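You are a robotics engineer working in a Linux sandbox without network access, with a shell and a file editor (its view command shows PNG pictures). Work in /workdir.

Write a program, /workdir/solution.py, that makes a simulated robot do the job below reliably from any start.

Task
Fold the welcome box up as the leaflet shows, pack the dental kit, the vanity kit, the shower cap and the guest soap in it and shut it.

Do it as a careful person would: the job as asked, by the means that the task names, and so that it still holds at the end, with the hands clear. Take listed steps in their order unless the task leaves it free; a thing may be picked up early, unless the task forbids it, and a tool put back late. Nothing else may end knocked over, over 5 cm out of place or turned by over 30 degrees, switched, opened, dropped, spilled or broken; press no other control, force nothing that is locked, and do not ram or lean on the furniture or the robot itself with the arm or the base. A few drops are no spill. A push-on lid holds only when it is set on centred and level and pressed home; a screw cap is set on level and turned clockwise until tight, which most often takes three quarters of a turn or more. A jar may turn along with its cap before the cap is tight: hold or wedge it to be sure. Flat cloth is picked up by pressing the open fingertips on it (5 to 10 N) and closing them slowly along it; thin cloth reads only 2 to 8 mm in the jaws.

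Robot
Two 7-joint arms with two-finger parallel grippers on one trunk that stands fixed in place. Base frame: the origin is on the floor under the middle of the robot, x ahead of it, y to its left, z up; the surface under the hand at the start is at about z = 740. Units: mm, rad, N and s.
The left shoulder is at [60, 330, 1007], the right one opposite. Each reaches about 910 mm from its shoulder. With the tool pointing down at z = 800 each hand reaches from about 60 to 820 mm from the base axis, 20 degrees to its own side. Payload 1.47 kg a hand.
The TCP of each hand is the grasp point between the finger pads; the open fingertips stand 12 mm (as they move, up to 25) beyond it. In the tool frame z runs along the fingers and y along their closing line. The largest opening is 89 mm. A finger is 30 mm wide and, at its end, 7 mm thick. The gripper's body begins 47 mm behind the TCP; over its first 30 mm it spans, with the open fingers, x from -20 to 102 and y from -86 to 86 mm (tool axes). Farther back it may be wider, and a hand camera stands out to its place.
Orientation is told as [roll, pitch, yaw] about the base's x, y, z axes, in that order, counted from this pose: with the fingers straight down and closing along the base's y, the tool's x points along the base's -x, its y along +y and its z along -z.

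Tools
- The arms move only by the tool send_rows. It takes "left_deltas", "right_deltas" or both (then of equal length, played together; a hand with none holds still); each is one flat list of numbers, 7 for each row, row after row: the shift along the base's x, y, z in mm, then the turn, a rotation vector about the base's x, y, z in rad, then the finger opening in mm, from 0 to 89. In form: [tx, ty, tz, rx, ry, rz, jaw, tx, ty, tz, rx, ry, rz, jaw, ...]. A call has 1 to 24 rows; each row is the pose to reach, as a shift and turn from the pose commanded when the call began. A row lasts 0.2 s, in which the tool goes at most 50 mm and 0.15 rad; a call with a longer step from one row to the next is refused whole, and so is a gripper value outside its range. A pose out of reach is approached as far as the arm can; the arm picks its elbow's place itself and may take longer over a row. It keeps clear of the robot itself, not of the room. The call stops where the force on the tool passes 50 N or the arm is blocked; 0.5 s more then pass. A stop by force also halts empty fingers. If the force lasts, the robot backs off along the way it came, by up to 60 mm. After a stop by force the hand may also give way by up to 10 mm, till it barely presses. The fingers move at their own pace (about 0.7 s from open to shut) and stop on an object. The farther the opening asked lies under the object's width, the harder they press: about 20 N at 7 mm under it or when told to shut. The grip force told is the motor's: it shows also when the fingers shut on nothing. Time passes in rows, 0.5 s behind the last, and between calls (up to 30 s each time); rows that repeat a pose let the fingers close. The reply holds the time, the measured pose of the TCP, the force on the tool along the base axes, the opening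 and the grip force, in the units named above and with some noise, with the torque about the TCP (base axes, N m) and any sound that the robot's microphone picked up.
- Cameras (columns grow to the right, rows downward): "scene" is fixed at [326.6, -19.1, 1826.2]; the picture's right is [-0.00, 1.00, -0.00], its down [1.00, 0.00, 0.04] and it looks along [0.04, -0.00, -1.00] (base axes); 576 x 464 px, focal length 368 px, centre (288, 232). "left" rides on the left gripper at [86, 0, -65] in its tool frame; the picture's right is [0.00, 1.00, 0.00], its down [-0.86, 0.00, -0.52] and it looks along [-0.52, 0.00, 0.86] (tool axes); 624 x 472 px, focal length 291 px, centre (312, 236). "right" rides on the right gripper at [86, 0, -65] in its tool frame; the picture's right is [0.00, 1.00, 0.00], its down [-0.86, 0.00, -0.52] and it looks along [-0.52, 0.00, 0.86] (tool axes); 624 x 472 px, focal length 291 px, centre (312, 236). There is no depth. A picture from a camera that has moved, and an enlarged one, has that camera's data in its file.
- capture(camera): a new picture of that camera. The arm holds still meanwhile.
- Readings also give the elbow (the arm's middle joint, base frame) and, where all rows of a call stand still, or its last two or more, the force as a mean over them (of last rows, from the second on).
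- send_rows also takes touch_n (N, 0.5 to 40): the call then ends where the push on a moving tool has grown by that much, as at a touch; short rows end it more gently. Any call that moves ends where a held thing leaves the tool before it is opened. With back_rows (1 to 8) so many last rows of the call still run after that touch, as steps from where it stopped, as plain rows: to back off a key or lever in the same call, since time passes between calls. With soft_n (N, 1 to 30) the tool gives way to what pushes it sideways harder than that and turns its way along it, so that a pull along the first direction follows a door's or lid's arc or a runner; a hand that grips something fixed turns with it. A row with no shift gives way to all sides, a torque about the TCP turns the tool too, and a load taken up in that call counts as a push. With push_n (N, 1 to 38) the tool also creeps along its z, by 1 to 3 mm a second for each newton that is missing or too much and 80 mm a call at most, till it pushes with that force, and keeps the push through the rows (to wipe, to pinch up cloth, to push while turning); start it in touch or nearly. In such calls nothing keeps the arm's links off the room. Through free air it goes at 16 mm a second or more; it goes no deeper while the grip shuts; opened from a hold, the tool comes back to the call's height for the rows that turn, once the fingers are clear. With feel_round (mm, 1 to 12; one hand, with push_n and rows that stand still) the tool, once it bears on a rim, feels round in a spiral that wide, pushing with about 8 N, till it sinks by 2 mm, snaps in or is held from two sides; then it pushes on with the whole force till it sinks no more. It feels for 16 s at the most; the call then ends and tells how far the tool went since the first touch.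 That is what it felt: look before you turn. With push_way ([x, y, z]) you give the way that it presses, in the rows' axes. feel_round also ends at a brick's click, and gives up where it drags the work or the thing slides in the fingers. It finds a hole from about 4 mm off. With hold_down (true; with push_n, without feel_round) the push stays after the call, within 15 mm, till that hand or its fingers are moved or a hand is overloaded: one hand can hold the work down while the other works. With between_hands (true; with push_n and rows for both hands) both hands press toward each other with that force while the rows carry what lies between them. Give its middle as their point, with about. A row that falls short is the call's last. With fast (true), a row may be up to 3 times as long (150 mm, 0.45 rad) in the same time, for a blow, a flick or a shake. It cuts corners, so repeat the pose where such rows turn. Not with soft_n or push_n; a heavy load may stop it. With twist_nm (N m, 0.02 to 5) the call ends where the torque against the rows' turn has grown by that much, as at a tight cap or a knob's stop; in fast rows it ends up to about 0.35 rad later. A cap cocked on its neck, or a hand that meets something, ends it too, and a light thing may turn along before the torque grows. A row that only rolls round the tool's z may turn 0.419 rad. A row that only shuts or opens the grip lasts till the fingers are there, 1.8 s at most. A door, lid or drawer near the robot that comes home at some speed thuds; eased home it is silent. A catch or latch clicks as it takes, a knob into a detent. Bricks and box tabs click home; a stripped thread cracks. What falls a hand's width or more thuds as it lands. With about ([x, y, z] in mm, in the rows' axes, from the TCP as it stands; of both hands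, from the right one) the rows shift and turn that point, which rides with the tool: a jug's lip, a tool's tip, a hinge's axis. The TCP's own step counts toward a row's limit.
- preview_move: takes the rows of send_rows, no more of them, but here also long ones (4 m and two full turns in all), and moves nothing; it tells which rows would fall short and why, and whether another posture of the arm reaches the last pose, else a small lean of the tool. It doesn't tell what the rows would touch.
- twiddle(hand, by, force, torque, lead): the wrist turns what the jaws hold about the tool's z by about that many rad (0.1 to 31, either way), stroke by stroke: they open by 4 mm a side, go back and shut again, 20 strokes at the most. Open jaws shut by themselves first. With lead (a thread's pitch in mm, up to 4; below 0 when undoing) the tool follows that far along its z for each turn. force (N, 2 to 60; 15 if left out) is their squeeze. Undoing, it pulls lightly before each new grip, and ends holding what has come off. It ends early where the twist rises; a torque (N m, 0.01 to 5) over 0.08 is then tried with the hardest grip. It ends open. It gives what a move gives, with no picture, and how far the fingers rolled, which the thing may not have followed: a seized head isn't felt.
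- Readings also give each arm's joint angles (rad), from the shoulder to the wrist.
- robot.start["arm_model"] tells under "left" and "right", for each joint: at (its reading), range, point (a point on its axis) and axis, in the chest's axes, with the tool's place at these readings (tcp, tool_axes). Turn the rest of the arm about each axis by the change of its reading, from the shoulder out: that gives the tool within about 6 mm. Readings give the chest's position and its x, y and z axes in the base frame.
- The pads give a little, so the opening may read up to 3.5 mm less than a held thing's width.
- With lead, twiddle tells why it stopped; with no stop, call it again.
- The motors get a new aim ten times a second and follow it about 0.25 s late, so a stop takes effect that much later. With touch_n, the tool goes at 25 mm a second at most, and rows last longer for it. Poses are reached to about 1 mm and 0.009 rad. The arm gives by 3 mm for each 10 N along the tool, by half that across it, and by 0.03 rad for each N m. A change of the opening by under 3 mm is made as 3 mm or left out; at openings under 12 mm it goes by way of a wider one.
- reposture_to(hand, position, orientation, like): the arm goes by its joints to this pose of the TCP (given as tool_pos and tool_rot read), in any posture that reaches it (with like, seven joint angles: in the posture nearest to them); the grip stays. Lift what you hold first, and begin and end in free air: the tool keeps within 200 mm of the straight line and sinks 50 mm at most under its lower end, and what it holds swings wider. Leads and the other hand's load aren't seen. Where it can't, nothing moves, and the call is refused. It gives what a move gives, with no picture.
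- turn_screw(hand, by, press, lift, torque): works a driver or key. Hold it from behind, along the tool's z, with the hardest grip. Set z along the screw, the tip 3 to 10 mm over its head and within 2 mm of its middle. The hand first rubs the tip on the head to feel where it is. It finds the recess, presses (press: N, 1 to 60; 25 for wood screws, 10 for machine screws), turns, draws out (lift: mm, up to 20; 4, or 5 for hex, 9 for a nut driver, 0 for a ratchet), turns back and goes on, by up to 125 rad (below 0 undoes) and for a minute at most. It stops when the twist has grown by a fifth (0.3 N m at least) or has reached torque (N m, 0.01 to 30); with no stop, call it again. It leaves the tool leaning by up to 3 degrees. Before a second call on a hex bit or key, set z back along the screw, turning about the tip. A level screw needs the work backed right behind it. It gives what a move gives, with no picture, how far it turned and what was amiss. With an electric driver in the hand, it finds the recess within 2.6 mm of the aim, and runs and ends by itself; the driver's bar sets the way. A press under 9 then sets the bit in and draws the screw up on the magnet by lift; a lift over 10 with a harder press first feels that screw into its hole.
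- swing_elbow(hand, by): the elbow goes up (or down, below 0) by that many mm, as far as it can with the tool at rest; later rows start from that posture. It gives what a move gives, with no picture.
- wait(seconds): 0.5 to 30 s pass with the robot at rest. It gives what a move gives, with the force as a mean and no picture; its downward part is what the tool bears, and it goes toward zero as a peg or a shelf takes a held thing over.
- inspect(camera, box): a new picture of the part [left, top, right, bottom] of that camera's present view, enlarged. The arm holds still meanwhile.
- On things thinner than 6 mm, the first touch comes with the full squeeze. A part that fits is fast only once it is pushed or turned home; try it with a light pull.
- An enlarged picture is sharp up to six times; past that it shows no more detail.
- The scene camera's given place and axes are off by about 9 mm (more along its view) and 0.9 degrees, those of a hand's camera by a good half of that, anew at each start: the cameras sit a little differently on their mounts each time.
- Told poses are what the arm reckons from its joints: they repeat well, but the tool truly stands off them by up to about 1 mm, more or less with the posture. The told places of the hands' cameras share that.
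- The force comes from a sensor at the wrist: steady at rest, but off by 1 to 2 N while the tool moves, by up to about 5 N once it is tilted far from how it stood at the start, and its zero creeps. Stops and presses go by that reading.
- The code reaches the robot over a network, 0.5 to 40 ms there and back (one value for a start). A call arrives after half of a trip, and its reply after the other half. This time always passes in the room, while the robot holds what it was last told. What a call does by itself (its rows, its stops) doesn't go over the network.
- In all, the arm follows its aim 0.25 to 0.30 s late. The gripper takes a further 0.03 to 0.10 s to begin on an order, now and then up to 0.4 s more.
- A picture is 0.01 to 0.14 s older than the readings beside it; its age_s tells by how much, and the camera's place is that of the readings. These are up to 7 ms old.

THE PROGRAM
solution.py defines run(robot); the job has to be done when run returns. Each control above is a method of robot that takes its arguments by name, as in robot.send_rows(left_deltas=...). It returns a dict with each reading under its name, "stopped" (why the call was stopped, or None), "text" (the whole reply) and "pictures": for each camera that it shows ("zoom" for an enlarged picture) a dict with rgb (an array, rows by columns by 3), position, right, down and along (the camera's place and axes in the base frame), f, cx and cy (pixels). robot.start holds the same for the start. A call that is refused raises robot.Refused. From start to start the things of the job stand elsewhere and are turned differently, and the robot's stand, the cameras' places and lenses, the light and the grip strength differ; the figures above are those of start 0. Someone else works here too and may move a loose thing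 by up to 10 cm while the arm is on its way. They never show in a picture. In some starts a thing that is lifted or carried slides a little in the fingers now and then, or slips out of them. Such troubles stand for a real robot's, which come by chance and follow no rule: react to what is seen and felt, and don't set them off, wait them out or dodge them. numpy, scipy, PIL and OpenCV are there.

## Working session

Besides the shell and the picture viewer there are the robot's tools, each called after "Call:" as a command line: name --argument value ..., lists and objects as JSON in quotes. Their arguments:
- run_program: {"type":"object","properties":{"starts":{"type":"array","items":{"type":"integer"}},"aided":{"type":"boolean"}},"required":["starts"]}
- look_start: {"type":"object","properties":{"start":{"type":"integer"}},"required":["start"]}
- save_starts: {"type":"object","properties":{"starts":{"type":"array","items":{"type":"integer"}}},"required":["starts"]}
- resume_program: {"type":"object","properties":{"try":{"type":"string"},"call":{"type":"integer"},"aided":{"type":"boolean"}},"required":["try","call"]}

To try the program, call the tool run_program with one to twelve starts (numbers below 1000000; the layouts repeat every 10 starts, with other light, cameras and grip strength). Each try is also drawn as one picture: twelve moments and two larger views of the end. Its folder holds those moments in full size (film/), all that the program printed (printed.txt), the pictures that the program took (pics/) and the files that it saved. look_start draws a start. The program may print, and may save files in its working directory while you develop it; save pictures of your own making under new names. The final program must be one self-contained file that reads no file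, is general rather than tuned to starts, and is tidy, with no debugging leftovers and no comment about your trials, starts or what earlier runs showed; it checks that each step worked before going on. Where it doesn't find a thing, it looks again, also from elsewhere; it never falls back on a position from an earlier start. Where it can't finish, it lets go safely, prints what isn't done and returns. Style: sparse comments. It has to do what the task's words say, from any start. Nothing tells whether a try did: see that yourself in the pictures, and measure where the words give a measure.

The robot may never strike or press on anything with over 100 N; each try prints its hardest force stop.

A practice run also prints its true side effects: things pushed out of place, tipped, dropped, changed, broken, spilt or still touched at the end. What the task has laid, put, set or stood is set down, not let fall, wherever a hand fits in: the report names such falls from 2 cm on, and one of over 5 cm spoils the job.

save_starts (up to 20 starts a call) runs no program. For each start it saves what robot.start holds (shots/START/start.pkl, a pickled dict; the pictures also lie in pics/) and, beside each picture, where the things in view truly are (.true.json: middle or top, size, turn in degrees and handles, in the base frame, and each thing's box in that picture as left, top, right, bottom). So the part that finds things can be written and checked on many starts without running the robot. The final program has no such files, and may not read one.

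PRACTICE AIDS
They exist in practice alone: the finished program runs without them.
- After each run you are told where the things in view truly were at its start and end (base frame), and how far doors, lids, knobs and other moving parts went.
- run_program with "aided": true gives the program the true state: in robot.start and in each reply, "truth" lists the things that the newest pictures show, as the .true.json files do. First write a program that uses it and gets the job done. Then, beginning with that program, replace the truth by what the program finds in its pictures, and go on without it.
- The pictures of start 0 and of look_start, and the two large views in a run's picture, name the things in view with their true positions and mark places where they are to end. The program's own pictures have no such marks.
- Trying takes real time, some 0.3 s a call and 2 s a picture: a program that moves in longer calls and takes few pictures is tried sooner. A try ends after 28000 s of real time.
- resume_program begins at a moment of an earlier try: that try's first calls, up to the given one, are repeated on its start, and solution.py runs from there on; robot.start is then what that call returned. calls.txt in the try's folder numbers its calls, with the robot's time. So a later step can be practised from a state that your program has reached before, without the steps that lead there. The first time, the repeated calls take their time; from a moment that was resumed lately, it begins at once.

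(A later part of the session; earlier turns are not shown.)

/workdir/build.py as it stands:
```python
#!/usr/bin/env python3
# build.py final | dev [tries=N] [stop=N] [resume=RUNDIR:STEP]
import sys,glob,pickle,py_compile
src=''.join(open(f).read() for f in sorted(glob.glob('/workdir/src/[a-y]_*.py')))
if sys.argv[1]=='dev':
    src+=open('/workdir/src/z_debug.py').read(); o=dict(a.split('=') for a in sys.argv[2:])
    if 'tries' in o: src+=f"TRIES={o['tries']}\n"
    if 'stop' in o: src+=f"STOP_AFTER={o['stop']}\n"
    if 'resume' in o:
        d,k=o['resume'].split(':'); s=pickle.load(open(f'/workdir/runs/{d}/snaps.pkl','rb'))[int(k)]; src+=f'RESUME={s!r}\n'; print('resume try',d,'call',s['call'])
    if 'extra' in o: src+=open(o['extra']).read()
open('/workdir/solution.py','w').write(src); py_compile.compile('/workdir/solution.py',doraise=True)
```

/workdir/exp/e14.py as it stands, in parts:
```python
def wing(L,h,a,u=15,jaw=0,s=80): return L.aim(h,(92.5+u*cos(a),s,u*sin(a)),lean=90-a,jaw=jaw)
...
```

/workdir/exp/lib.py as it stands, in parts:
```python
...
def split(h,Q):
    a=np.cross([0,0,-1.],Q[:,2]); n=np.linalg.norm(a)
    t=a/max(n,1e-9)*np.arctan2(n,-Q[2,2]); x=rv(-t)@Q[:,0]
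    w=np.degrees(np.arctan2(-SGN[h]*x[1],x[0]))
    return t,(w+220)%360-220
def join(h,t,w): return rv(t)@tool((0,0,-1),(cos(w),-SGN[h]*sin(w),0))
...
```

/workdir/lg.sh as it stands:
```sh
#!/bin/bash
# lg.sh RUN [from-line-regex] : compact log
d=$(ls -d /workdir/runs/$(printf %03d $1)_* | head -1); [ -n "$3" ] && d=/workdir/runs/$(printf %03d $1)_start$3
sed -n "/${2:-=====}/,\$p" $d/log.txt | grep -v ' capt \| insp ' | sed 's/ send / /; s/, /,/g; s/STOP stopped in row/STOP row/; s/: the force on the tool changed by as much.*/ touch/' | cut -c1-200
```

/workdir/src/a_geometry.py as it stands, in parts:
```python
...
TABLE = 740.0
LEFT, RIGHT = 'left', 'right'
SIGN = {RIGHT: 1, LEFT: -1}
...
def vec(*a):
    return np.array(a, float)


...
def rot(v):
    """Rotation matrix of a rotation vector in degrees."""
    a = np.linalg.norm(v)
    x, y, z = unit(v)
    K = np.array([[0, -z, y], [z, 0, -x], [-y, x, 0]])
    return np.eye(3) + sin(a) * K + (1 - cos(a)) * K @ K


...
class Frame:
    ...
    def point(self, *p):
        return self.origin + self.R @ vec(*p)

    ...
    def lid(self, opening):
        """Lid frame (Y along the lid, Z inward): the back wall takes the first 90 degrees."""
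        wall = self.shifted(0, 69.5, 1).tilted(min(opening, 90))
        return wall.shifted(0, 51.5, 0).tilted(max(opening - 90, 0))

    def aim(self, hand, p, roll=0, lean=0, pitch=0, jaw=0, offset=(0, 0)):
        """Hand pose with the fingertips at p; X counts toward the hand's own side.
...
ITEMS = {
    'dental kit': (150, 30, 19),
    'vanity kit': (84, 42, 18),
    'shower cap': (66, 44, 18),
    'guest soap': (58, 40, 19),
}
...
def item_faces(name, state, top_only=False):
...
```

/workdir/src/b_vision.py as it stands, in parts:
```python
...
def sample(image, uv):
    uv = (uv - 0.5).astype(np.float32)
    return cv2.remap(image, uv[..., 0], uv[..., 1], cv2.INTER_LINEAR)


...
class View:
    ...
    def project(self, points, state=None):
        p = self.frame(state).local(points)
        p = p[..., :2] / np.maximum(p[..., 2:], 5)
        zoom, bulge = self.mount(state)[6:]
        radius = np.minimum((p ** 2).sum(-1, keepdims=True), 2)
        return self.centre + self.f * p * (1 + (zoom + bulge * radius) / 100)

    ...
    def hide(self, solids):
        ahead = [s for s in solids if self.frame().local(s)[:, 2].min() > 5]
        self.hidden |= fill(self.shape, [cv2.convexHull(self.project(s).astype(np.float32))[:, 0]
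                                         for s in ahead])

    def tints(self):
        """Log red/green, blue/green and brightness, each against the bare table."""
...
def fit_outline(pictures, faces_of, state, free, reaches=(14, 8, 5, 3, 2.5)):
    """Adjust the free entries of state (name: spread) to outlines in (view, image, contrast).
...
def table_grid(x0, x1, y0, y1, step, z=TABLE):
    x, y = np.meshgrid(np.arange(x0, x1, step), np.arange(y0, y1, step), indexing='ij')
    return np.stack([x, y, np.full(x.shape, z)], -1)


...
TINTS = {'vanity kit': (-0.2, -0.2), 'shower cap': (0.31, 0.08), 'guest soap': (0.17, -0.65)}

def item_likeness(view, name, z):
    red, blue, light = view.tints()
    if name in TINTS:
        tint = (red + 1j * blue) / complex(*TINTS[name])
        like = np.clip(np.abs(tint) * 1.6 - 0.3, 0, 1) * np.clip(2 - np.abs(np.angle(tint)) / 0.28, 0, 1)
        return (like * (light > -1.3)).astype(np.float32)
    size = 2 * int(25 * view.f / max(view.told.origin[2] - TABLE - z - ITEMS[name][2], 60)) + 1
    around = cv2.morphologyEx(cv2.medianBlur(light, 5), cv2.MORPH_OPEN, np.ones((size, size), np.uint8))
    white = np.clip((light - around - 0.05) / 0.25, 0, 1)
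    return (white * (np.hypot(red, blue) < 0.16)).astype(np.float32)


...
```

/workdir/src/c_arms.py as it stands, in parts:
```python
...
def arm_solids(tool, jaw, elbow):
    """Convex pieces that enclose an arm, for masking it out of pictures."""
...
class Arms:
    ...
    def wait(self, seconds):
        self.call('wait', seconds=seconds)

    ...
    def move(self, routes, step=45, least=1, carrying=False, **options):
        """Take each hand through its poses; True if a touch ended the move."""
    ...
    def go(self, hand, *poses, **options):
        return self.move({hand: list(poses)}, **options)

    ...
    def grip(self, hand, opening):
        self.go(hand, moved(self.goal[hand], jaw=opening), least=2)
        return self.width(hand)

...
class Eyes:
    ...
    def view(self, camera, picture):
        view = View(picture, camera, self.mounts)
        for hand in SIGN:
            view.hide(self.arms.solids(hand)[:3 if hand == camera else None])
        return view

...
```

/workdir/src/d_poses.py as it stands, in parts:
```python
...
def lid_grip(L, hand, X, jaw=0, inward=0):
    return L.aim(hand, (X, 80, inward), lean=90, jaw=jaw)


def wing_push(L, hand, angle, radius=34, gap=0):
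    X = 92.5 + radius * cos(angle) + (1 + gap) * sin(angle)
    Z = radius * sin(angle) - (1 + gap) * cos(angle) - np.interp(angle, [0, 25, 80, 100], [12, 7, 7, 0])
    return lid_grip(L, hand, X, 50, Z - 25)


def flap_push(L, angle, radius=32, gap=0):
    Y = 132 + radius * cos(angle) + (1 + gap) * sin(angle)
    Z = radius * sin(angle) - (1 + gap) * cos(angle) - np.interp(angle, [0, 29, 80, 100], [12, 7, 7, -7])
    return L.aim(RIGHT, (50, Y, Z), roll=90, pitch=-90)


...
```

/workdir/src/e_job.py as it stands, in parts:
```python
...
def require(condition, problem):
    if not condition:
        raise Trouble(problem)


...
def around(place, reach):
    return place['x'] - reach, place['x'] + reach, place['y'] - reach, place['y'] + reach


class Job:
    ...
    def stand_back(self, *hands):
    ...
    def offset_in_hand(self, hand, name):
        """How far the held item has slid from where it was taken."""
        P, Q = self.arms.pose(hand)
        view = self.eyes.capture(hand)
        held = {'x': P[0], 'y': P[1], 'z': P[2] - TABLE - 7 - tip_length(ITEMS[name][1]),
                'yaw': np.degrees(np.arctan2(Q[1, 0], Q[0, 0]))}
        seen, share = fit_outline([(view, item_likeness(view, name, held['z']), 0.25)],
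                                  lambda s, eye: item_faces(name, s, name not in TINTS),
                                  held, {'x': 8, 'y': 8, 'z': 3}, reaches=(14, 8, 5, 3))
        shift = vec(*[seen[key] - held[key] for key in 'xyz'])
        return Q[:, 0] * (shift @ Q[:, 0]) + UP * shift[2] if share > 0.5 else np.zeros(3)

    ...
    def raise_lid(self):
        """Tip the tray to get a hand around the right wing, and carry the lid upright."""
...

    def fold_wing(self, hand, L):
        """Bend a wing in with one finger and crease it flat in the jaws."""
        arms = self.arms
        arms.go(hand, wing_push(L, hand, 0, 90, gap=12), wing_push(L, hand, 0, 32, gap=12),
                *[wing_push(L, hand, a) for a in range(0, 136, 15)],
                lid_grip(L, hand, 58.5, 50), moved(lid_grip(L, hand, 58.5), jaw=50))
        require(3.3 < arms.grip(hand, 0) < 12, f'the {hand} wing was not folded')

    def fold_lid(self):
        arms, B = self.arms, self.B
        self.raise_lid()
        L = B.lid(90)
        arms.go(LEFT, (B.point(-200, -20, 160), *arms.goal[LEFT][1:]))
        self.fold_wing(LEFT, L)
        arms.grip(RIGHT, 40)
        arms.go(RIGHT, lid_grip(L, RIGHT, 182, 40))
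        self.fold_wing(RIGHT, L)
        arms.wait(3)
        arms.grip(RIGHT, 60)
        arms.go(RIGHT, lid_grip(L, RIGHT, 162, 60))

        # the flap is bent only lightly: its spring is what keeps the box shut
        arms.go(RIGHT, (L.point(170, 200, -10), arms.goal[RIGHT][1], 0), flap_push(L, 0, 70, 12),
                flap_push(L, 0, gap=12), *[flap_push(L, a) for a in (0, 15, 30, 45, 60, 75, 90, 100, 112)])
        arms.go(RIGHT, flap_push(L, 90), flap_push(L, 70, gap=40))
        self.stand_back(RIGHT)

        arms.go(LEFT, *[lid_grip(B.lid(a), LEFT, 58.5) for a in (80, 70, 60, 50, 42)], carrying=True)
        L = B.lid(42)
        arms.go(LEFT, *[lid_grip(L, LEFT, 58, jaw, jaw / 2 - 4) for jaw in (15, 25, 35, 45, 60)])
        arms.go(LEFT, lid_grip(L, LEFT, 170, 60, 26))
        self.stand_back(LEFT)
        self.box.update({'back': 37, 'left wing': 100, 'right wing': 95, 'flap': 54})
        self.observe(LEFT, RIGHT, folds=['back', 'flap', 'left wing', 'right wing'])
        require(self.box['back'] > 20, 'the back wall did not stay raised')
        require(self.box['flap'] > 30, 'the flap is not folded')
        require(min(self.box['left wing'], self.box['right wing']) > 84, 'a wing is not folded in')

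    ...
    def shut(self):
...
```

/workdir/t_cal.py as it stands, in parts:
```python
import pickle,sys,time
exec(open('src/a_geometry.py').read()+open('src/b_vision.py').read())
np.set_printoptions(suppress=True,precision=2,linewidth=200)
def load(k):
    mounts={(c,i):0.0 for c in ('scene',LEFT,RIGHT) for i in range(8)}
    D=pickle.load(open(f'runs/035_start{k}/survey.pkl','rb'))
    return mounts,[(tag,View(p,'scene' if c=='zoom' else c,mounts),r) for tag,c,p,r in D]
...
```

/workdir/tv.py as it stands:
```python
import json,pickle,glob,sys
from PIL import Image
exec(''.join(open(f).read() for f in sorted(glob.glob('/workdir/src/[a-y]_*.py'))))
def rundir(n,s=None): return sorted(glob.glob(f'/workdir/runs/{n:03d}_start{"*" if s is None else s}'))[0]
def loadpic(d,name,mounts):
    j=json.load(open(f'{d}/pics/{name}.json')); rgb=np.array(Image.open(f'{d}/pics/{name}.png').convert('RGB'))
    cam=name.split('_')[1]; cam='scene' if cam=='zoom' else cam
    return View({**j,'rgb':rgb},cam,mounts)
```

View /workdir/tmp/m.png

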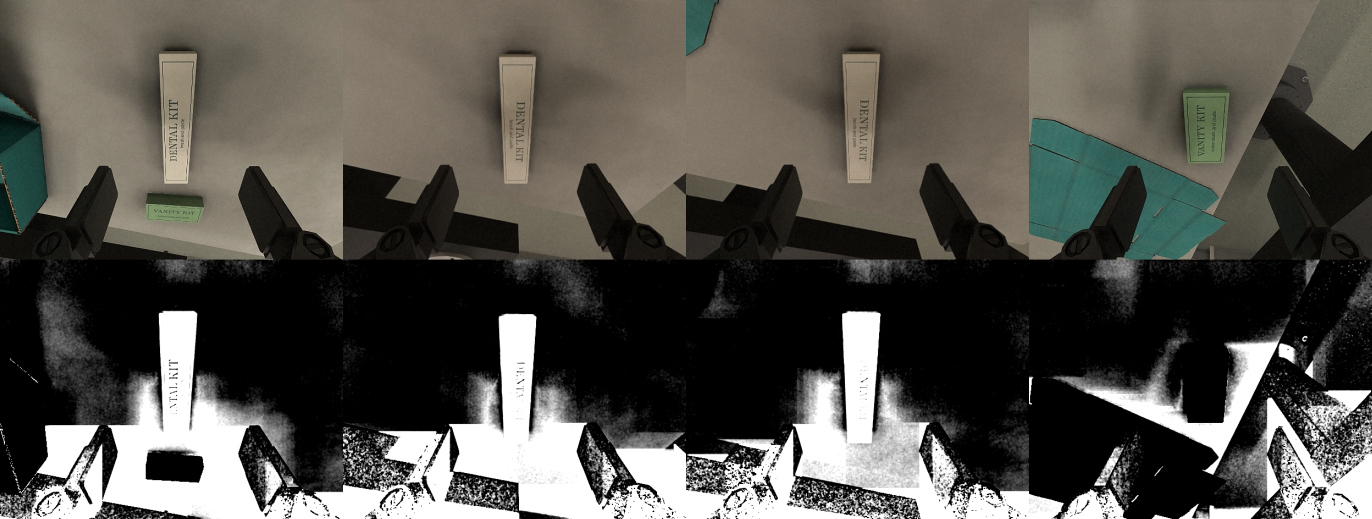

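```bash
cd /workdir && python3 - <<'E'
p='src/b_vision.py'; s=open(p).read()
s=s[:s.index("def item_likeness")]+'''def item_likeness(view, name):
    """An image that steps down by about one at the item's outline."""
    red, blue, light = view.tints()
    if name not in TINTS:
        return cv2.morphologyEx(2.5 * light, cv2.MORPH_CLOSE, np.ones((5, 5), np.uint8)).astype(np.float32)
    tint = (red + 1j * blue) / complex(*TINTS[name])
    like = np.clip(np.abs(tint) * 1.6 - 0.3, 0, 1) * np.clip(2 - np.abs(np.angle(tint)) / 0.28, 0, 1)
    return (like * (light > -1.3)).astype(np.float32)


def edge_flux(image, visible):
    """Sums, over any patch, to the length of its outline along which the image drops sharply."""
    slope = np.array(np.gradient(cv2.GaussianBlur(image, (0, 0), 0.7)))
    slope *= visible / np.hypot(np.hypot(*slope), 0.15)
    return -np.gradient(slope[0], axis=0) - np.gradient(slope[1], axis=1)


def fit_item(view, like, name, item, free, reaches):
    return fit_outline([(view, like, 0.25)], lambda s, eye: item_faces(name, s, name not in TINTS), item, free, reaches)


def find_item(view, name, region, z=0.0):
    """Pose of an item lying at height z within (x0, x1, y0, y1), or None.

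    The tinted items are told by their colour, the white one by its edges.
    """
    length, width, height = ITEMS[name]
    like = item_likeness(view, name)
    step, rim = 3, 96
    x0, x1, y0, y1 = region
    uv = view.project(table_grid(x0 - rim, x1 + rim, y0 - rim, y1 + rim, step, TABLE + z + height))
    seen, visible = sample(like, uv), sample(1 - view.hidden, uv)
    seen = seen * visible if name in TINTS else edge_flux(seen, cv2.erode(visible, None, iterations=2))
    offsets = table_grid(-rim, rim + 1, -rim, rim + 1, step, 0)
    best = THRESH, None
    for yaw in np.arange(0, 180, 600 / length):
        outside = (np.abs(offsets @ rot((0, 0, yaw)))[..., :2] - (length / 2, width / 2)).max(-1)
        body, band = np.clip(0.5 - outside / step, 0, 1), (outside > 3) & (outside < 15)
        pattern = body / body.sum() - band / band.sum() if name in TINTS else body * step / (2 * (length + width))
        score = cv2.filter2D(seen, -1, pattern)[rim // step:-rim // step, rim // step:-rim // step]
        i, j = np.unravel_index(score.argmax(), score.shape)
        if score[i, j] > best[0]:
            best = score[i, j], {'x': x0 + i * step, 'y': y0 + j * step, 'yaw': yaw, 'z': z}
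    if best[1] is None:
        return None
    item, share = fit_item(view, like, name, best[1], {'x': 10, 'y': 10, 'yaw': 15}, (10, 7, 4, 3))
    return {**item, 'share': share, 'score': best[0]}
THRESH=0.2

'''
open(p,'w').write(s)
p='src/e_job.py'; s=open(p).read()
a=s.index("        seen, share = fit_outline([(view, item_likeness"); b=s.index("        shift = vec(*[seen[key]")
s=s[:a]+"        seen, share = fit_item(view, item_likeness(view, name), name, held, {'x': 8, 'y': 8, 'z': 3}, (14, 8, 5, 3))\n"+s[b:]
open(p,'w').write(s)
E
cat > t_dent.py <<'E'
from tv import *
import time
from multiprocessing import Pool
def one(d):
    S=pickle.load(open(d+'/snaps.pkl','rb')); out=[]
    if 1 not in S: return out
    m=S[1]['mounts']; edge=S[1]['job'][2]
    fs=sorted(glob.glob(d+'/pics/*.json'))
    for f in fs:
        n=f.split('/')[-1][:-5]; j=json.load(open(f)); z=j['position'][2]
        if n.endswith('scene') and n[:3]=='002': zz=0; reg=(edge,edge+490,-580,580)
        elif n.endswith(('left','right')) and abs(z-896)<4 and j['along'][2]<-0.84: zz=0; reg=around({'x':j['position'][0],'y':j['position'][1]},200)
        elif n.endswith(('left','right')) and abs(z-938)<5 and j['along'][2]<-0.84 and abs(j['position'][1])<150 and int(n[:3])>200: zz=2; reg=around({'x':j['position'][0],'y':j['position'][1]},200)
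        else: continue
        v=loadpic(d,n,m)
        if v.camera!='scene':
            Q=v.told.R@np.array([[0,1,0],[-.857,0,-.516],[-.516,0,.857]]); F=Frame(v.told.origin-Q@vec(86,0,-65),Q); v.hide(arm_solids(F,89,vec(0,0,2000))[:3])
        x=find_item(v,'dental kit',reg,zz)
        if x: out.append(f"{d[-10:]} {n[:5]} z{zz} {x['x']:.0f},{x['y']:.0f},{x['yaw']:.0f} {x['score']:.2f} {x['share']:.2f}")
    return out
ds=sorted(glob.glob('runs/048_*')+glob.glob('runs/050_*'))
for o in Pool(2).map(one,ds):
    print(o[0][:10],' | '.join(l[11:] for l in o[:11]))
E
python3 t_dent.py 2>&1
```

```text
048_start0 002_s z0 540,-298,64 0.89 1.00 | 033_l z0 295,187,56 0.35 0.16 | 048_l z0 554,161,5 0.25 0.31
048_start2 002_s z0 589,-316,125 0.90 1.00 | 033_l z0 502,226,31 0.37 0.35 | 048_r z0 362,-149,-1 0.37 0.30 | 262_r z0 590,-317,126 0.91 1.00 | 274_r z2 506,-8,93 0.95 1.00 | 277_r z0 302,-290,90 0.44 0.49 | 289_r z2 508,-8,94 0.93 1.00 | 292_l z0 695,408,91 0.30 0.06 | 305_l z2 508,-9,94 0.89 0.96 | 310_l z0 615,383,61 0.29 0.22 | 321_l z2 508,-8,94 0.95 1.00
048_start5 002_s z0 479,-176,20 0.90 1.00 | 033_r z0 517,-165,20 0.42 0.64 | 048_r z0 481,-176,20 0.91 1.00 | 302_r z0 460,-346,20 0.91 1.00 | 314_r z2 510,-10,93 0.94 1.00 | 317_r z0 626,-321,145 0.27 0.30 | 329_r z2 511,-10,94 0.95 1.00 | 333_l z0 617,366,93 0.30 0.10 | 346_l z2 510,-9,94 0.94 1.00 | 350_l z0 494,395,69 0.22 0.20
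050_start4 002_s z0 603,-431,5 0.90 1.00 | 033_r z0 410,-154,144 0.27 0.00 | 048_l z0 500,229,50 0.28 0.18 | 313_r z0 605,-431,5 0.88 1.00 | 325_r z2 464,-10,90 0.91 1.00 | 328_r z0 446,-289,114 0.26 0.31 | 340_r z2 466,-10,91 0.94 1.00 | 343_l z0 506,261,111 0.22 0.19 | 350_l z0 375,217,21 0.28 0.28 | 352_l z0 310,186,97 0.35 0.21 | 367_l z0 654,304,77 0.31 0.19
050_start6 002_s z0 571,-400,106 0.89 1.00 | 033_l z0 417,278,90 0.33 0.41 | 048_l z0 605,56,167 0.34 0.36 | 257_r z0 570,-400,106 0.87 1.00 | 268_r z2 530,-7,91 0.93 1.00 | 272_r z0 677,-394,63 0.27 0.31 | 288_l z0 564,118,1 0.39 0.45 | 300_l z2 531,-6,91 0.92 1.00 | 305_l z0 417,337,90 0.30 0.43 | 316_l z2 531,-6,91 0.96 1.00
050_start7 002_s z0 481,-302,5 0.89 1.00 | 033_l z0 497,119,16 0.35 0.43 | 243_r z0 481,-302,5 0.87 1.00 | 254_r z2 506,-4,92 0.94 1.00 | 259_r z0 639,-306,10 0.26 0.15 | 271_r z2 506,-5,92 0.96 1.00 | 275_l z0 516,140,181 0.33 0.43 | 287_l z2 508,-4,92 0.89 1.00 | 291_l z0 359,427,90 0.28 0.39
050_start8 002_s z0 500,-189,57 0.91 1.00 | 033_r z0 500,-188,57 0.92 1.00 | 041_r z0 500,-189,57 0.91 1.00 | 049_r z0 500,-189,57 0.91 1.00 | 057_r z0 500,-188,57 0.92 1.00 | 065_r z0 499,-189,57 0.91 1.00 | 072_r z0 500,-189,57 0.93 1.00 | 085_r z0 500,-188,57 0.90 1.00 | 091_r z0 500,-188,57 0.92 1.00 | 098_r z0 500,-189,57 0.92 1.00 | 105_r z0 500,-189,57 0.92 1.00
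050_start9 002_s z0 618,-250,21 0.90 0.99 | 033_r z0 420,-138,105 0.40 0.33 | 235_r z0 619,-250,21 0.92 1.00 | 247_r z2 532,-11,92 0.95 1.00 | 250_r z0 357,-314,151 0.35 0.32 | 262_r z2 533,-11,92 0.96 1.00 | 265_l z0 407,432,90 0.47 0.44 | 282_l z0 367,333,31 0.31 0.38 | 294_l z2 533,-12,92 0.95 1.00
```

```bash
cd /workdir && grep -h "ITEM" runs/04[68]_*/log.txt runs/050_*/log.txt | grep -v "dental\|None" | sed 's/.*ITEM \([a-z]* [a-z]*\) \([a-z]*\) (\[[^,]*,[^,]*,[^,]*, \([0-9.]*\), \([0-9.]*\)\].*/\3 \4 \1 \2/' | sort | head -4; sed -i '/^THRESH=0.2/d; s/best = THRESH, None/best = 0.55, None/' src/b_vision.py; ls runs/00[1-3]*/pics/*.png | head -30 | tr '\n' ' '; ls tmp pics | head -40 | tr '\n' ' '
```

```text
0.78 0.96 shower cap left
0.89 0.68 vanity kit scene
0.9 0.77 shower cap scene
0.91 0.39 shower cap scene
runs/002_start3/pics/000_left.png runs/002_start3/pics/000_right.png runs/002_start3/pics/000_scene.png runs/002_start3/pics/001_zoom.png runs/002_start3/pics/002_zoom.png runs/002_start3/pics/003_zoom.png runs/002_start3/pics/004_zoom.png runs/002_start3/pics/005_zoom.png runs/002_start3/pics/006_zoom.png runs/003_start6/pics/000_left.png runs/003_start6/pics/000_right.png runs/003_start6/pics/000_scene.png runs/003_start6/pics/001_zoom.png runs/003_start6/pics/002_zoom.png runs/003_start6/pics/003_zoom.png runs/003_start6/pics/004_zoom.png runs/003_start6/pics/005_zoom.png runs/003_start6/pics/006_zoom.png runs/003_start6/pics/007_zoom.png runs/003_start6/pics/008_zoom.png pics:  tmp: a.png b.png blank.png blank_raw.png leaf.png m.png t.py x.py 
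```

View /workdir/tmp/leaf.png

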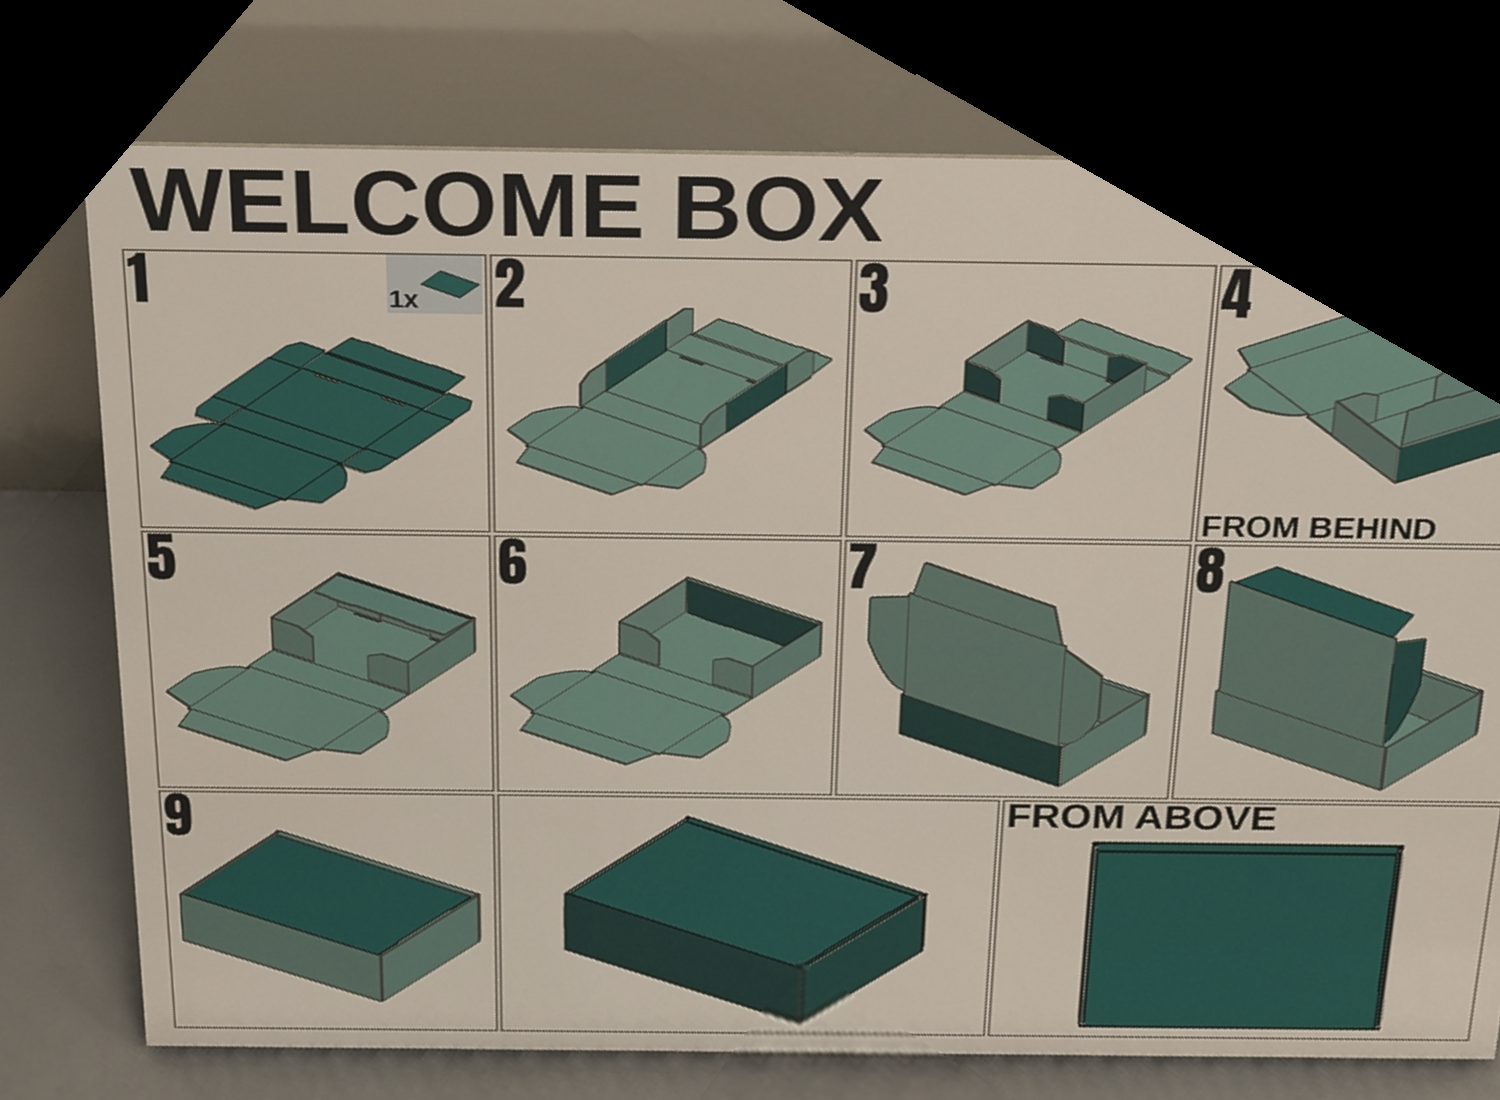

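```bash
cd /workdir && python3 - <<'E'
p='src/d_poses.py'; s=open(p).read()
def rep(a,b):
    global s
    assert s.count(a)==1,(s.count(a),a)
    s=s.replace(a,b)
rep("return L.aim(RIGHT, (50, Y, Z), roll=90, pitch=-90)","return L.aim(LEFT, (20, Y, Z), roll=90, pitch=-90)")
rep('''def flap_push(''','''def wing_hold(L, hand, jaw, X=48):
    """One finger on the lid's outer face and one over the folded wing."""
    return lid_grip(L, hand, X, jaw, jaw / 2 - 2)


def flap_push(''')
open(p,'w').write(s)
p='src/e_job.py'; s=open(p).read()
a=s.index("    def fold_wing(self, hand, L):"); b=s.index("        self.box.update({'back': 37,")
s=s[:a]+'''    def fold_flap(self, L):
        """The flap is bent only lightly: its spring is what keeps the box shut."""
        self.arms.go(LEFT, flap_push(L, 60, 95, 30), flap_push(L, 0, 70, 12), flap_push(L, 0, gap=12),
                     *[flap_push(L, a) for a in (0, 15, 30, 45, 60, 75, 90, 100, 112)])
        self.arms.go(LEFT, flap_push(L, 90), flap_push(L, 70, gap=40))

    def fold_wings(self, L):
        """Each wing is bent while the other hand pinches the lid; a long pinch would overfold the left one."""
        arms = self.arms

        def approach(hand):
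            return wing_push(L, hand, 0, 90, gap=12), wing_push(L, hand, 0, 32, gap=12)

        def bend(hand):
            return [wing_push(L, hand, a) for a in np.linspace(0, 135, 7)] + [lid_grip(L, hand, 58.5, 50)]

        arms.go(LEFT, (L.point(-200, 130, 90), *arms.goal[LEFT][1:]), *approach(LEFT), *bend(LEFT),
                wing_hold(L, LEFT, 24, 54), wing_hold(L, LEFT, 22))
        require(arms.width(LEFT) < 25, 'the left wing was not folded')
        arms.grip(RIGHT, 40)
        arms.go(RIGHT, lid_grip(L, RIGHT, 182, 40), *approach(RIGHT))
        arms.move({LEFT: [lid_grip(L, LEFT, 48)] * 8 + [wing_hold(L, LEFT, 22)],
                   RIGHT: [approach(RIGHT)[1]] * 2 + bend(RIGHT)})
        arms.go(RIGHT, wing_hold(L, RIGHT, 24, 54), wing_hold(L, RIGHT, 18))
        require(arms.width(RIGHT) < 21, 'the right wing was not folded')
        arms.wait(6)

    def fold_lid(self):
        arms, B = self.arms, self.B
        self.raise_lid()
        self.fold_flap(B.lid(90))
        self.fold_wings(B.lid(90))
        arms.move({hand: [wing_hold(B.lid(a), hand, arms.goal[hand][2]) for a in (80, 70, 60, 50, 42)]
                   + [wing_hold(B.lid(42), hand, jaw, 54) for jaw in (30, 40, 50, 60)]
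                   + [wing_hold(B.lid(42), hand, 60, 170)] for hand in SIGN})
        self.stand_back(LEFT, RIGHT)
'''+s[b:]
rep("'left wing': 100, 'right wing': 95","'left wing': 93, 'right wing': 93")
open(p,'w').write(s)
E
./build.py dev resume=050_start7:6 stop=6
```

```text
resume try 050_start7 call 170
```

Call:
resume_program --try "050_start7" --call 170 --aided true

```text
start 7: the program ran to its end; ended at 332 s after 35 calls; force stops 0; side effects: none; picture: runs/051_start7/film.png
truly, at the start (base frame, mm): welcome box middle [519.0, -65.0, 741.0], turned -74.0 degrees; dental kit middle [482.0, -303.0, 749.0], turned -175.0 degrees; welcome box inside top [520.0, -65.0, 742.0], turned -74.0 degrees; vanity kit middle [671.0, -302.0, 749.0], turned 21.0 degrees; shower cap middle [512.0, 167.0, 749.0], turned 72.0 degrees; guest soap middle [423.0, 315.0, 749.0], turned 120.0 degrees; welcome box left back ear middle [577.0, 78.0, 741.0], turned to 0.0 degrees (shut 90.0, open 0.0); welcome box left side middle [485.0, 52.0, 741.0], turned to 0.0 degrees (shut 90.0, open 0.0); welcome box left lid wing middle [672.0, 96.0, 741.0], turned to 0.0 degrees (shut 90.0, open 0.0); welcome box right front ear middle [460.0, -209.0, 741.0], turned to -0.0 degrees (shut 90.0, open 0.0); welcome box left front ear middle [393.0, 25.0, 741.0], turned to -0.0 degrees (shut 90.0, open 0.0); welcome box inner wall middle [373.0, -107.0, 741.0], turned to -0.0 degrees (shut 90.0, open 0.0); welcome box back wall middle [611.0, -38.0, 741.0], turned to -0.0 degrees (shut 90.0, open 0.0); welcome box wall top middle [400.0, -99.0, 741.0], turned to -0.0 degrees (shut 90.0, open 0.0); welcome box front wall middle [427.0, -91.0, 741.0],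 turned to -0.0 degrees (shut 90.0, open 0.0); welcome box right side middle [553.0, -182.0, 741.0], turned to 0.0 degrees (shut 90.0, open 0.0)
truly, at the end (base frame, mm): welcome box middle [459.0, 36.0, 741.0], turned -90.0 degrees; dental kit middle [482.0, -303.0, 749.0], turned -175.0 degrees; welcome box inside top [460.0, 36.0, 742.0], turned -90.0 degrees; vanity kit middle [671.0, -302.0, 749.0], turned 21.0 degrees; shower cap middle [553.0, 268.0, 749.0], turned 72.0 degrees; guest soap middle [423.0, 315.0, 749.0], turned 120.0 degrees; welcome box left lid wing middle [617.0, 129.0, 826.0], turned to 94.3 degrees (shut 90.0, open 0.0); welcome box left side middle [458.0, 133.0, 767.0], turned to 89.2 degrees (shut 90.0, open 0.0); welcome box left back ear middle [525.0, 105.0, 767.0], turned to 90.9 degrees (shut 90.0, open 0.0); welcome box right lid wing middle [619.0, -59.0, 826.0], turned to 79.5 degrees (shut 90.0, open 0.0); welcome box right side middle [460.0, -60.0, 767.0], turned to 89.2 degrees (shut 90.0, open 0.0); welcome box wall top middle [392.0, 36.0, 793.0], turned to 89.5 degrees (shut 90.0, open 0.0); welcome box lid middle [626.0, 38.0, 808.0], turned to -0.6 degrees (shut 90.0, open 0.0); welcome box right back ear middle [527.0, -32.0, 767.0], turned to 89.7 degrees (shut 90.0, open 0.0); welcome box lid flap middle [681.0, 38.0, 867.0], turned to 53.0 degrees (shut 90.0, open 0.0); welcome box back wall middle [550.0, 37.0, 756.0], turned to 34.9 degrees (shut 90.0, open 0.0)
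truly, parts that move: welcome box left back ear turns from 90 (shut) to 0 (open) degrees: 0 at the start, -5.5 to 161.2 on the way, 90.9 at the end; welcome box left side turns from 90 (shut) to 0 (open) degrees: 0 at the start, 0 to 140.3 on the way, 89.2 at the end; welcome box left lid wing turns from 90 (shut) to 0 (open) degrees: 0 at the start, 0 to 161.7 on the way, 94.3 at the end; welcome box right front ear turns from 90 (shut) to 0 (open) degrees: -0 at the start, -6.7 to 158.8 on the way, 89.6 at the end; welcome box left front ear turns from 90 (shut) to 0 (open) degrees: -0 at the start, -5.6 to 162.5 on the way, 89.6 at the end; welcome box inner wall turns from 90 (shut) to 0 (open) degrees: -0 at the start, -0 to 97.7 on the way, 89.7 at the end; welcome box back wall turns from 90 (shut) to 0 (open) degrees: -0 at the start, -2.8 to 81.1 on the way, 34.9 at the end; welcome box wall top turns from 90 (shut) to 0 (open) degrees: -0 at the start, -0 to 99.8 on the way, 89.5 at the end
Trying to fold the back wall, wings and flap: a wing is not folded in.
Not done: fold the back wall, wings and flap
edge 326.0 end {'top': 90, 'bac': 35, 'lid': -1, 'fla': 53, 'RS': 89, 'RW': 80, 'RBE': 90, 'LS': 89, 'LW': 94, 'LFE': 90, 'LBE': 91}
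```

```bash
cd /workdir && ./lg.sh 51 '===== 6' | head -40; ./lg.sh 50 '===== 6' 7 | sed -n '12,32p'
```

```text
===== 6 fold the back wall,wings and flap call 171
172 270.3 fold_lid/raise_lid |l [410,31,826] F=[0.2,0.1,0.3] w=34.3 fro=90 top=90 inn=89 RS=89 RBE=90 LS=89 LFE=90 LBE=92
173 271.5 fold_lid/raise_lid |l [410,31,778] F=[0.1,0.2,0.2] w=34.3 
174 272.9 raise_lid/grip |l [410,31,779] F=[0.2,0.1,0.1] w=6.5 g=27.9 
175 275.4 fold_lid/raise_lid |l [393,32,776] F=[0.1,-0.2,-0.4] w=6.5 g=27.6 bac=-3
176 280.1 fold_lid/raise_lid |r [647,-138,856] F=[-0.4,0.1,0.4] w=59.7 
177 281.7 raise_lid/grip |r [647,-138,856] F=[-0.4,0.3,0.7] w=2.0 g=24.4 
178 283.5 fold_lid/raise_lid |r [635,-138,835] F=[2.3,-1.0,0.5] w=2.0 g=23.7 |l [410,31,779] F=[-2.3,1.1,-0.4] w=6.5 g=28.0 lid=3
179 285.2 fold_lid/raise_lid |r [541,-135,873] F=[1.3,-0.3,0.6] w=2.0 g=24.1 
180 286.4 raise_lid/grip |r [542,-135,873] F=[0.2,0.2,0.3] w=13.9 
181 287.3 fold_lid/raise_lid |r [543,-92,873] F=[0.6,-1.5,0.6] w=13.9 lid=6
182 288.5 raise_lid/grip |r [543,-93,873] F=[0.7,-2.5,0.8] w=2.4 g=24.2 lid=2 RW=-5
183 289.6 raise_lid/grip |l [410,31,779] F=[0.1,0.1,0.0] w=30.4 lid=7
184 291.4 raise_lid/lift |l [410,31,848] F=[0.1,0.1,0.0] w=30.4 
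185 295.4 fold_lid/fold_flap |l [509,18,939] F=[0.1,0.2,1.5] w=0.0 g=20.7 bac=81 lid=9 fla=108
186 296.7 fold_lid/fold_flap |l [538,17,999] F=[-0.2,0.1,0.0] w=0.0 g=20.1 fla=54
187 302.2 fold_lid/fold_wings |l [565,200,886] F=[-0.1,0.5,0.1] w=50.0 
188 306.6 fold_lid/fold_wings |l [539,71,873] F=[0.4,2.5,-0.6] w=21.9 g=2.1 LW=153
189 307.9 fold_wings/grip |r [543,-92,873] F=[-0.1,0.0,0.5] w=40.0 RW=-1
190 309.9 fold_lid/fold_wings |r [591,-152,873] F=[-0.4,0.0,0.2] w=50.0 
191 312.5 fold_lid/fold_wings |r [543,-85,873] F=[-0.9,-3.1,1.0] w=50.0 |l [540,72,873] F=[0.6,3.9,-0.8] w=22.4 bac=71 lid=6 RW=99 LW=162
192 313.4 fold_lid/fold_wings |r [536,-78,872] F=[-0.4,-4.0,0.4] w=18.4 lid=10 RW=131 LW=160
193 319.9 wait fold_wings/wait RW=134
194 324.1 fold_lid |r [618,-197,850] F=[-0.3,0.0,0.6] w=59.7 |l [631,185,850] F=[-0.3,1.0,-0.7] w=60.0 bac=35 lid=-1 RW=80 LW=94
195 329.2 fold_lid/stand_back |r [506,-254,962] F=[0.1,0.0,0.2] w=88.4 |l [506,254,962] F=[-0.3,0.2,0.5] w=88.7 
   OBS [459.3,37.0,-89.5] err [0.2,1.0,-0.1] bac=35/35 fla=52/53 RW=81/80 LW=100/94
201 331.3 let_go/stand_back |r [490,-254,962] F=[0.0,-0.1,0.5] w=88.4 
202 332.2 let_go/stand_back |l [489,254,962] F=[0.0,0.2,-0.1] w=88.7 
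END {'top': 90,'bac': 35,'lid': -1,'fla': 53,'RS': 89,'RW': 80,'RBE': 90,'LS': 89,'LW': 94,'LFE': 90,'LBE': 91} {'dental kit': ([340.0,20.0,9.0],0),'vanity kit': ([341.0,209.0,9.0],0),'shower cap': ([
181 289.9 raise_lid/grip |r [543,-92,873] F=[0.7,-1.9,1.0] w=2.4 g=24.8 lid=1 RW=-6
182 291.3 raise_lid/grip |l [411,31,778] F=[0.0,0.1,0.0] w=30.4 lid=6
183 292.2 raise_lid/lift |l [410,31,848] F=[0.0,-0.2,-0.6] w=30.4 
184 293.8 fold_lid |l [462,200,900] F=[-0.1,0.1,-0.3] w=30.4 bac=83
185 299.2 fold_lid/fold_wing |l [592,200,876] F=[-1.0,0.5,-0.6] w=50.3 lid=8
186 302.9 fold_lid/fold_wing |l [548,80,873] F=[-1.1,2.1,-0.5] w=50.3 bac=81 LW=139
187 304.3 fold_wing/grip |l [548,79,873] F=[-1.3,0.0,0.2] w=6.8 g=27.5 LW=172
188 305.6 fold_lid/grip |r [543,-92,873] F=[-0.1,0.2,0.4] w=40.0 RW=-1
189 306.8 fold_lid |r [539,-209,873] F=[-0.3,0.3,0.6] w=40.0 
190 310.6 fold_lid/fold_wing |r [542,-86,873] F=[-1.3,-0.4,0.5] w=50.0 RW=137
191 311.9 fold_wing/grip |r [543,-86,873] F=[-0.1,-0.3,0.4] w=6.5 g=27.3 RW=172
192 315.5 wait fold_lid/wait 
193 316.8 fold_lid/grip |r [543,-87,872] F=[-0.5,-0.3,0.2] w=59.7 RW=131
194 318.0 fold_lid |r [539,-186,873] F=[0.1,0.1,0.7] w=59.7 RW=99
195 323.4 fold_lid |r [565,-77,1013] F=[-0.2,-0.2,0.4] w=0.0 g=22.6 
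196 326.9 fold_lid |r [507,-52,938] F=[0.6,0.2,2.6] w=0.0 g=21.9 lid=10 fla=107
197 328.1 fold_lid |r [535,-53,998] F=[-0.4,0.4,0.3] w=0.0 g=22.8 fla=53
198 329.6 fold_lid/stand_back |r [506,-254,962] F=[-0.1,0.5,0.4] w=88.7 
199 332.3 fold_lid |l [645,77,829] F=[-0.5,0.6,-0.3] w=6.8 g=28.1 bac=39 lid=3
200 333.9 fold_lid |l [628,74,849] F=[-0.5,1.3,-0.7] w=59.7 lid=0 LW=104
201 335.1 fold_lid |l [632,184,849] F=[0.0,0.7,-0.7] w=59.7 bac=35
```

```bash
cd /workdir && python3 - <<'E'
p='src/d_poses.py'; s=open(p).read()
def rep(a,b):
    global s
    assert s.count(a)==1,(s.count(a),a)
    s=s.replace(a,b)
rep("def wing_hold(L, hand, jaw, X=48):","def wing_hold(L, hand, jaw, X=44):")
open(p,'w').write(s)
p='src/e_job.py'; s=open(p).read()
a=s.index("        def bend(hand):"); b=s.index("        arms.wait(6)")
s=s[:a]+'''        def bend(hand, jaw):
            return ([wing_push(L, hand, a) for a in (0, 34, 68, 101, 135)]
                    + [wing_hold(L, hand, 34, 52), wing_hold(L, hand, jaw)])

        arms.go(LEFT, (L.point(-200, 130, 90), *arms.goal[LEFT][1:]), *approach(LEFT), *bend(LEFT, 22))
        require(arms.width(LEFT) < 25, 'the left wing was not folded')
        arms.grip(RIGHT, 40)
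        arms.go(RIGHT, lid_grip(L, RIGHT, 182, 40), *approach(RIGHT))
        arms.move({LEFT: [lid_grip(L, LEFT, 44)] * 9 + [wing_hold(L, LEFT, 22)],
                   RIGHT: [approach(RIGHT)[1], *bend(RIGHT, 18)]})
        require(arms.width(RIGHT) < 21, 'the right wing was not folded')
'''+s[b:]
open(p,'w').write(s)
E
./build.py dev resume=050_start7:6
```

```text
resume try 050_start7 call 170
```

Call:
resume_program --try "050_start7" --call 170 --aided true

```text
start 7: the program ran to its end; ended at 474 s after 118 calls; force stops 0; side effects: none; picture: runs/052_start7/film.png
truly, at the start (base frame, mm): welcome box middle [519.0, -65.0, 741.0], turned -74.0 degrees; dental kit middle [482.0, -303.0, 749.0], turned -175.0 degrees; welcome box inside top [520.0, -65.0, 742.0], turned -74.0 degrees; vanity kit middle [671.0, -302.0, 749.0], turned 21.0 degrees; shower cap middle [512.0, 167.0, 749.0], turned 72.0 degrees; guest soap middle [423.0, 315.0, 749.0], turned 120.0 degrees; welcome box left back ear middle [577.0, 78.0, 741.0], turned to 0.0 degrees (shut 90.0, open 0.0); welcome box left side middle [485.0, 52.0, 741.0], turned to 0.0 degrees (shut 90.0, open 0.0); welcome box left lid wing middle [672.0, 96.0, 741.0], turned to 0.0 degrees (shut 90.0, open 0.0); welcome box right front ear middle [460.0, -209.0, 741.0], turned to -0.0 degrees (shut 90.0, open 0.0); welcome box left front ear middle [393.0, 25.0, 741.0], turned to -0.0 degrees (shut 90.0, open 0.0); welcome box inner wall middle [373.0, -107.0, 741.0], turned to -0.0 degrees (shut 90.0, open 0.0); welcome box back wall middle [611.0, -38.0, 741.0], turned to -0.0 degrees (shut 90.0, open 0.0); welcome box wall top middle [400.0, -99.0, 741.0], turned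 to -0.0 degrees (shut 90.0, open 0.0); welcome box front wall middle [427.0, -91.0, 741.0], turned to -0.0 degrees (shut 90.0, open 0.0); welcome box right side middle [553.0, -182.0, 741.0], turned to 0.0 degrees (shut 90.0, open 0.0)
truly, at the end (base frame, mm): welcome box middle [465.0, 20.0, 741.0], turned -83.0 degrees; welcome box left lid wing middle [456.0, 112.0, 771.0], turned to 90.4 degrees (shut 90.0, open 0.0); welcome box left side middle [453.0, 115.0, 767.0], turned to 89.5 degrees (shut 90.0, open 0.0); welcome box left back ear middle [523.0, 96.0, 767.0], turned to 89.5 degrees (shut 90.0, open 0.0); welcome box right side middle [477.0, -76.0, 767.0], turned to 89.5 degrees (shut 90.0, open 0.0); welcome box right lid wing middle [479.0, -71.0, 771.0], turned to 92.7 degrees (shut 90.0, open 0.0); welcome box lid middle [470.0, 20.0, 791.0], turned to 94.3 degrees (shut 90.0, open 0.0); welcome box back wall middle [535.0, 28.0, 767.0], turned to 87.8 degrees (shut 90.0, open 0.0); welcome box wall top middle [398.0, 11.0, 793.0], turned to 89.6 degrees (shut 90.0, open 0.0); welcome box lid flap middle [404.0, 12.0, 766.0], turned to 85.6 degrees (shut 90.0, open 0.0); welcome box inner wall middle [401.0, 11.0, 767.0], turned to 89.6 degrees (shut 90.0, open 0.0); welcome box front wall middle [395.0, 11.0, 767.0], turned to 89.5 degrees (shut 90.0, open 0.0)
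truly, parts that move: welcome box left back ear turns from 90 (shut) to 0 (open) degrees: 0 at the start, 0 to 91.6 on the way, 89.5 at the end; welcome box left side turns from 90 (shut) to 0 (open) degrees: 0 at the start, 0 to 89.5 on the way, 89.5 at the end; welcome box left lid wing turns from 90 (shut) to 0 (open) degrees: 0 at the start, 0 to 152.7 on the way, 90.4 at the end; welcome box right front ear turns from 90 (shut) to 0 (open) degrees: -0 at the start, -0 to 89.6 on the way, 89.6 at the end; welcome box left front ear turns from 90 (shut) to 0 (open) degrees: -0 at the start, -0 to 89.6 on the way, 89.6 at the end; welcome box inner wall turns from 90 (shut) to 0 (open) degrees: -0 at the start, -0 to 90.7 on the way, 89.6 at the end; welcome box back wall turns from 90 (shut) to 0 (open) degrees: -0 at the start, -2.8 to 90.4 on the way, 87.8 at the end; welcome box wall top turns from 90 (shut) to 0 (open) degrees: -0 at the start, -0 to 90.5 on the way, 89.6 at the end
edge 326.0 end {'fro': 90, 'top': 90, 'inn': 90, 'bac': 88, 'lid': 94, 'fla': 86, 'RS': 90, 'RW': 93, 'RBE': 90, 'LS': 90, 'LW': 90, 'LBE': 90}
```

```bash
cd /workdir && ./lg.sh 52 '===== 6' | sed -n '15,26p'; ./lg.sh 52 '===== 11' | cut -c1-150
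```

```text
185 294.4 fold_lid/fold_flap |l [508,18,939] F=[0.1,-0.2,2.0] w=0.0 g=19.9 bac=81 lid=9 fla=108
186 295.7 fold_lid/fold_flap |l [537,17,999] F=[0.0,-0.2,0.6] w=0.0 g=20.1 fla=54
187 301.1 fold_lid/fold_wings |l [564,200,886] F=[-0.7,0.5,0.0] w=50.0 
188 304.8 fold_lid/fold_wings |l [538,66,872] F=[0.3,2.5,-0.3] w=22.4 LW=152
189 306.2 fold_wings/grip |r [543,-92,873] F=[0.0,0.0,0.7] w=40.0 RW=-2
190 308.2 fold_lid/fold_wings |r [591,-152,873] F=[0.3,-0.1,0.5] w=50.0 
191 310.9 fold_lid/fold_wings |r [536,-72,873] F=[-0.8,0.2,-0.4] w=18.4 |l [539,66,873] F=[0.5,0.9,0.5] w=22.4 RW=157
192 317.4 wait fold_wings/wait 
193 321.4 fold_lid |r [618,-196,850] F=[-0.1,0.3,0.5] w=60.0 |l [630,184,850] F=[-0.2,0.6,-0.4] w=60.0 bac=35 lid=0 RW=93 LW=95
194 326.6 fold_lid/stand_back |r [507,-254,962] F=[0.0,0.0,0.6] w=88.7 |l [506,253,962] F=[0.1,0.2,0.1] w=88.7 
   OBS [467.9,21.1,-85.2] err [-0.0,0.8,0.0] bac=35/35 fla=53/53 RW=95/93 LW=98/95
===== 7 pack the dental kit call 197
===== 11 shut the box call 256
   OBS [468.3,21.2,-85.2] err [0.4,0.9,0.0] bac=35/35 fla=53/53
260 427.2 shut |l [385,106,855] F=[-0.2,0.4,0.1] w=32.0 
261 428.4 shut |l [396,78,792] F=[0.1,0.3,-0.1] w=32.0 
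262 429.7 shut/grip |l [396,78,792] F=[-0.1,0.4,-0.2] w=6.8 g=28.2 inn=91
263 435.2 shut |r [619,-43,887] F=[0.2,-0.1,0.4] w=0.0 g=22.7 bac=67 lid=3
264 436.1 shut |r [590,-45,899] F=[0.3,0.0,0.4] w=0.0 g=23.0 bac=77
265 439.3 shut |r [486,-54,910] F=[1.4,0.3,3.2] w=42.8 lid=25 fla=81
266 440.2 shut |l [388,77,793] F=[-0.1,0.0,-0.2] w=24.5 
267 441.6 shut |l [335,171,882] F=[-0.1,0.1,-0.2] w=24.5 bac=90 fla=84 LW=90
268 443.7 shut |r [429,-58,853] F=[-0.4,0.5,1.0] w=42.8 lid=62 fla=77
269 446.7 shut |l [552,39,789] F=[1.8,0.9,0.2] w=0.0 g=22.9 
270 447.9 shut |r [428,-59,848] F=[-1.7,-0.4,0.9] w=39.3 bac=86 lid=72 fla=79 LBE=90
271 448.9 shut |r [428,-59,842] F=[-2.1,-0.7,1.5] w=33.2 lid=74 fla=99
272 449.8 shut |r [425,-60,833] F=[-2.5,-1.1,1.1] w=33.7 lid=78 fla=102
273 450.8 shut |r [424,-60,828] F=[-2.1,-0.3,1.4] w=29.6 
274 452.4 shut |r [418,-58,830] F=[-0.2,0.5,0.7] w=48.8 lid=82 fla=94
275 454.1 shut |r [426,-158,854] F=[-0.1,0.2,0.4] w=48.8 
276 456.0 shut |l [437,33,839] F=[0.5,0.1,0.5] w=0.0 g=23.0 
277 457.8 shut |l [438,33,817] F=[-0.1,-0.1,1.4] w=0.0 g=22.9 bac=88 lid=94 fla=86
278 461.3 wait shut/wait 
279 462.7 shut |l [437,33,834] F=[-0.3,0.2,-0.5] w=0.0 g=22.4 
280 468.1 shut/stand_back |r [485,-236,961] F=[0.5,-0.1,0.2] w=88.7 |l [498,254,961] F=[-0.1,0.2,-0.1] w=88.7 
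281 469.6 shut/stand_back |r [499,-254,961] F=[-0.2,0.3,0.4] w=88.7 
282 473.3 repo stand_back/unwind
   OBS [464.3,20.0,-82.9] err [-0.7,0.4,-0.0] lid=94/94 fla=88/86
END {'fro': 90,'top': 90,'inn': 90,'bac': 88,'lid': 94,'fla': 86,'RS': 90,'RW': 93,'RBE': 90,'LS': 90,'LW': 90,'LBE': 90} {'dental kit': ([-4.0,42.0,1
```

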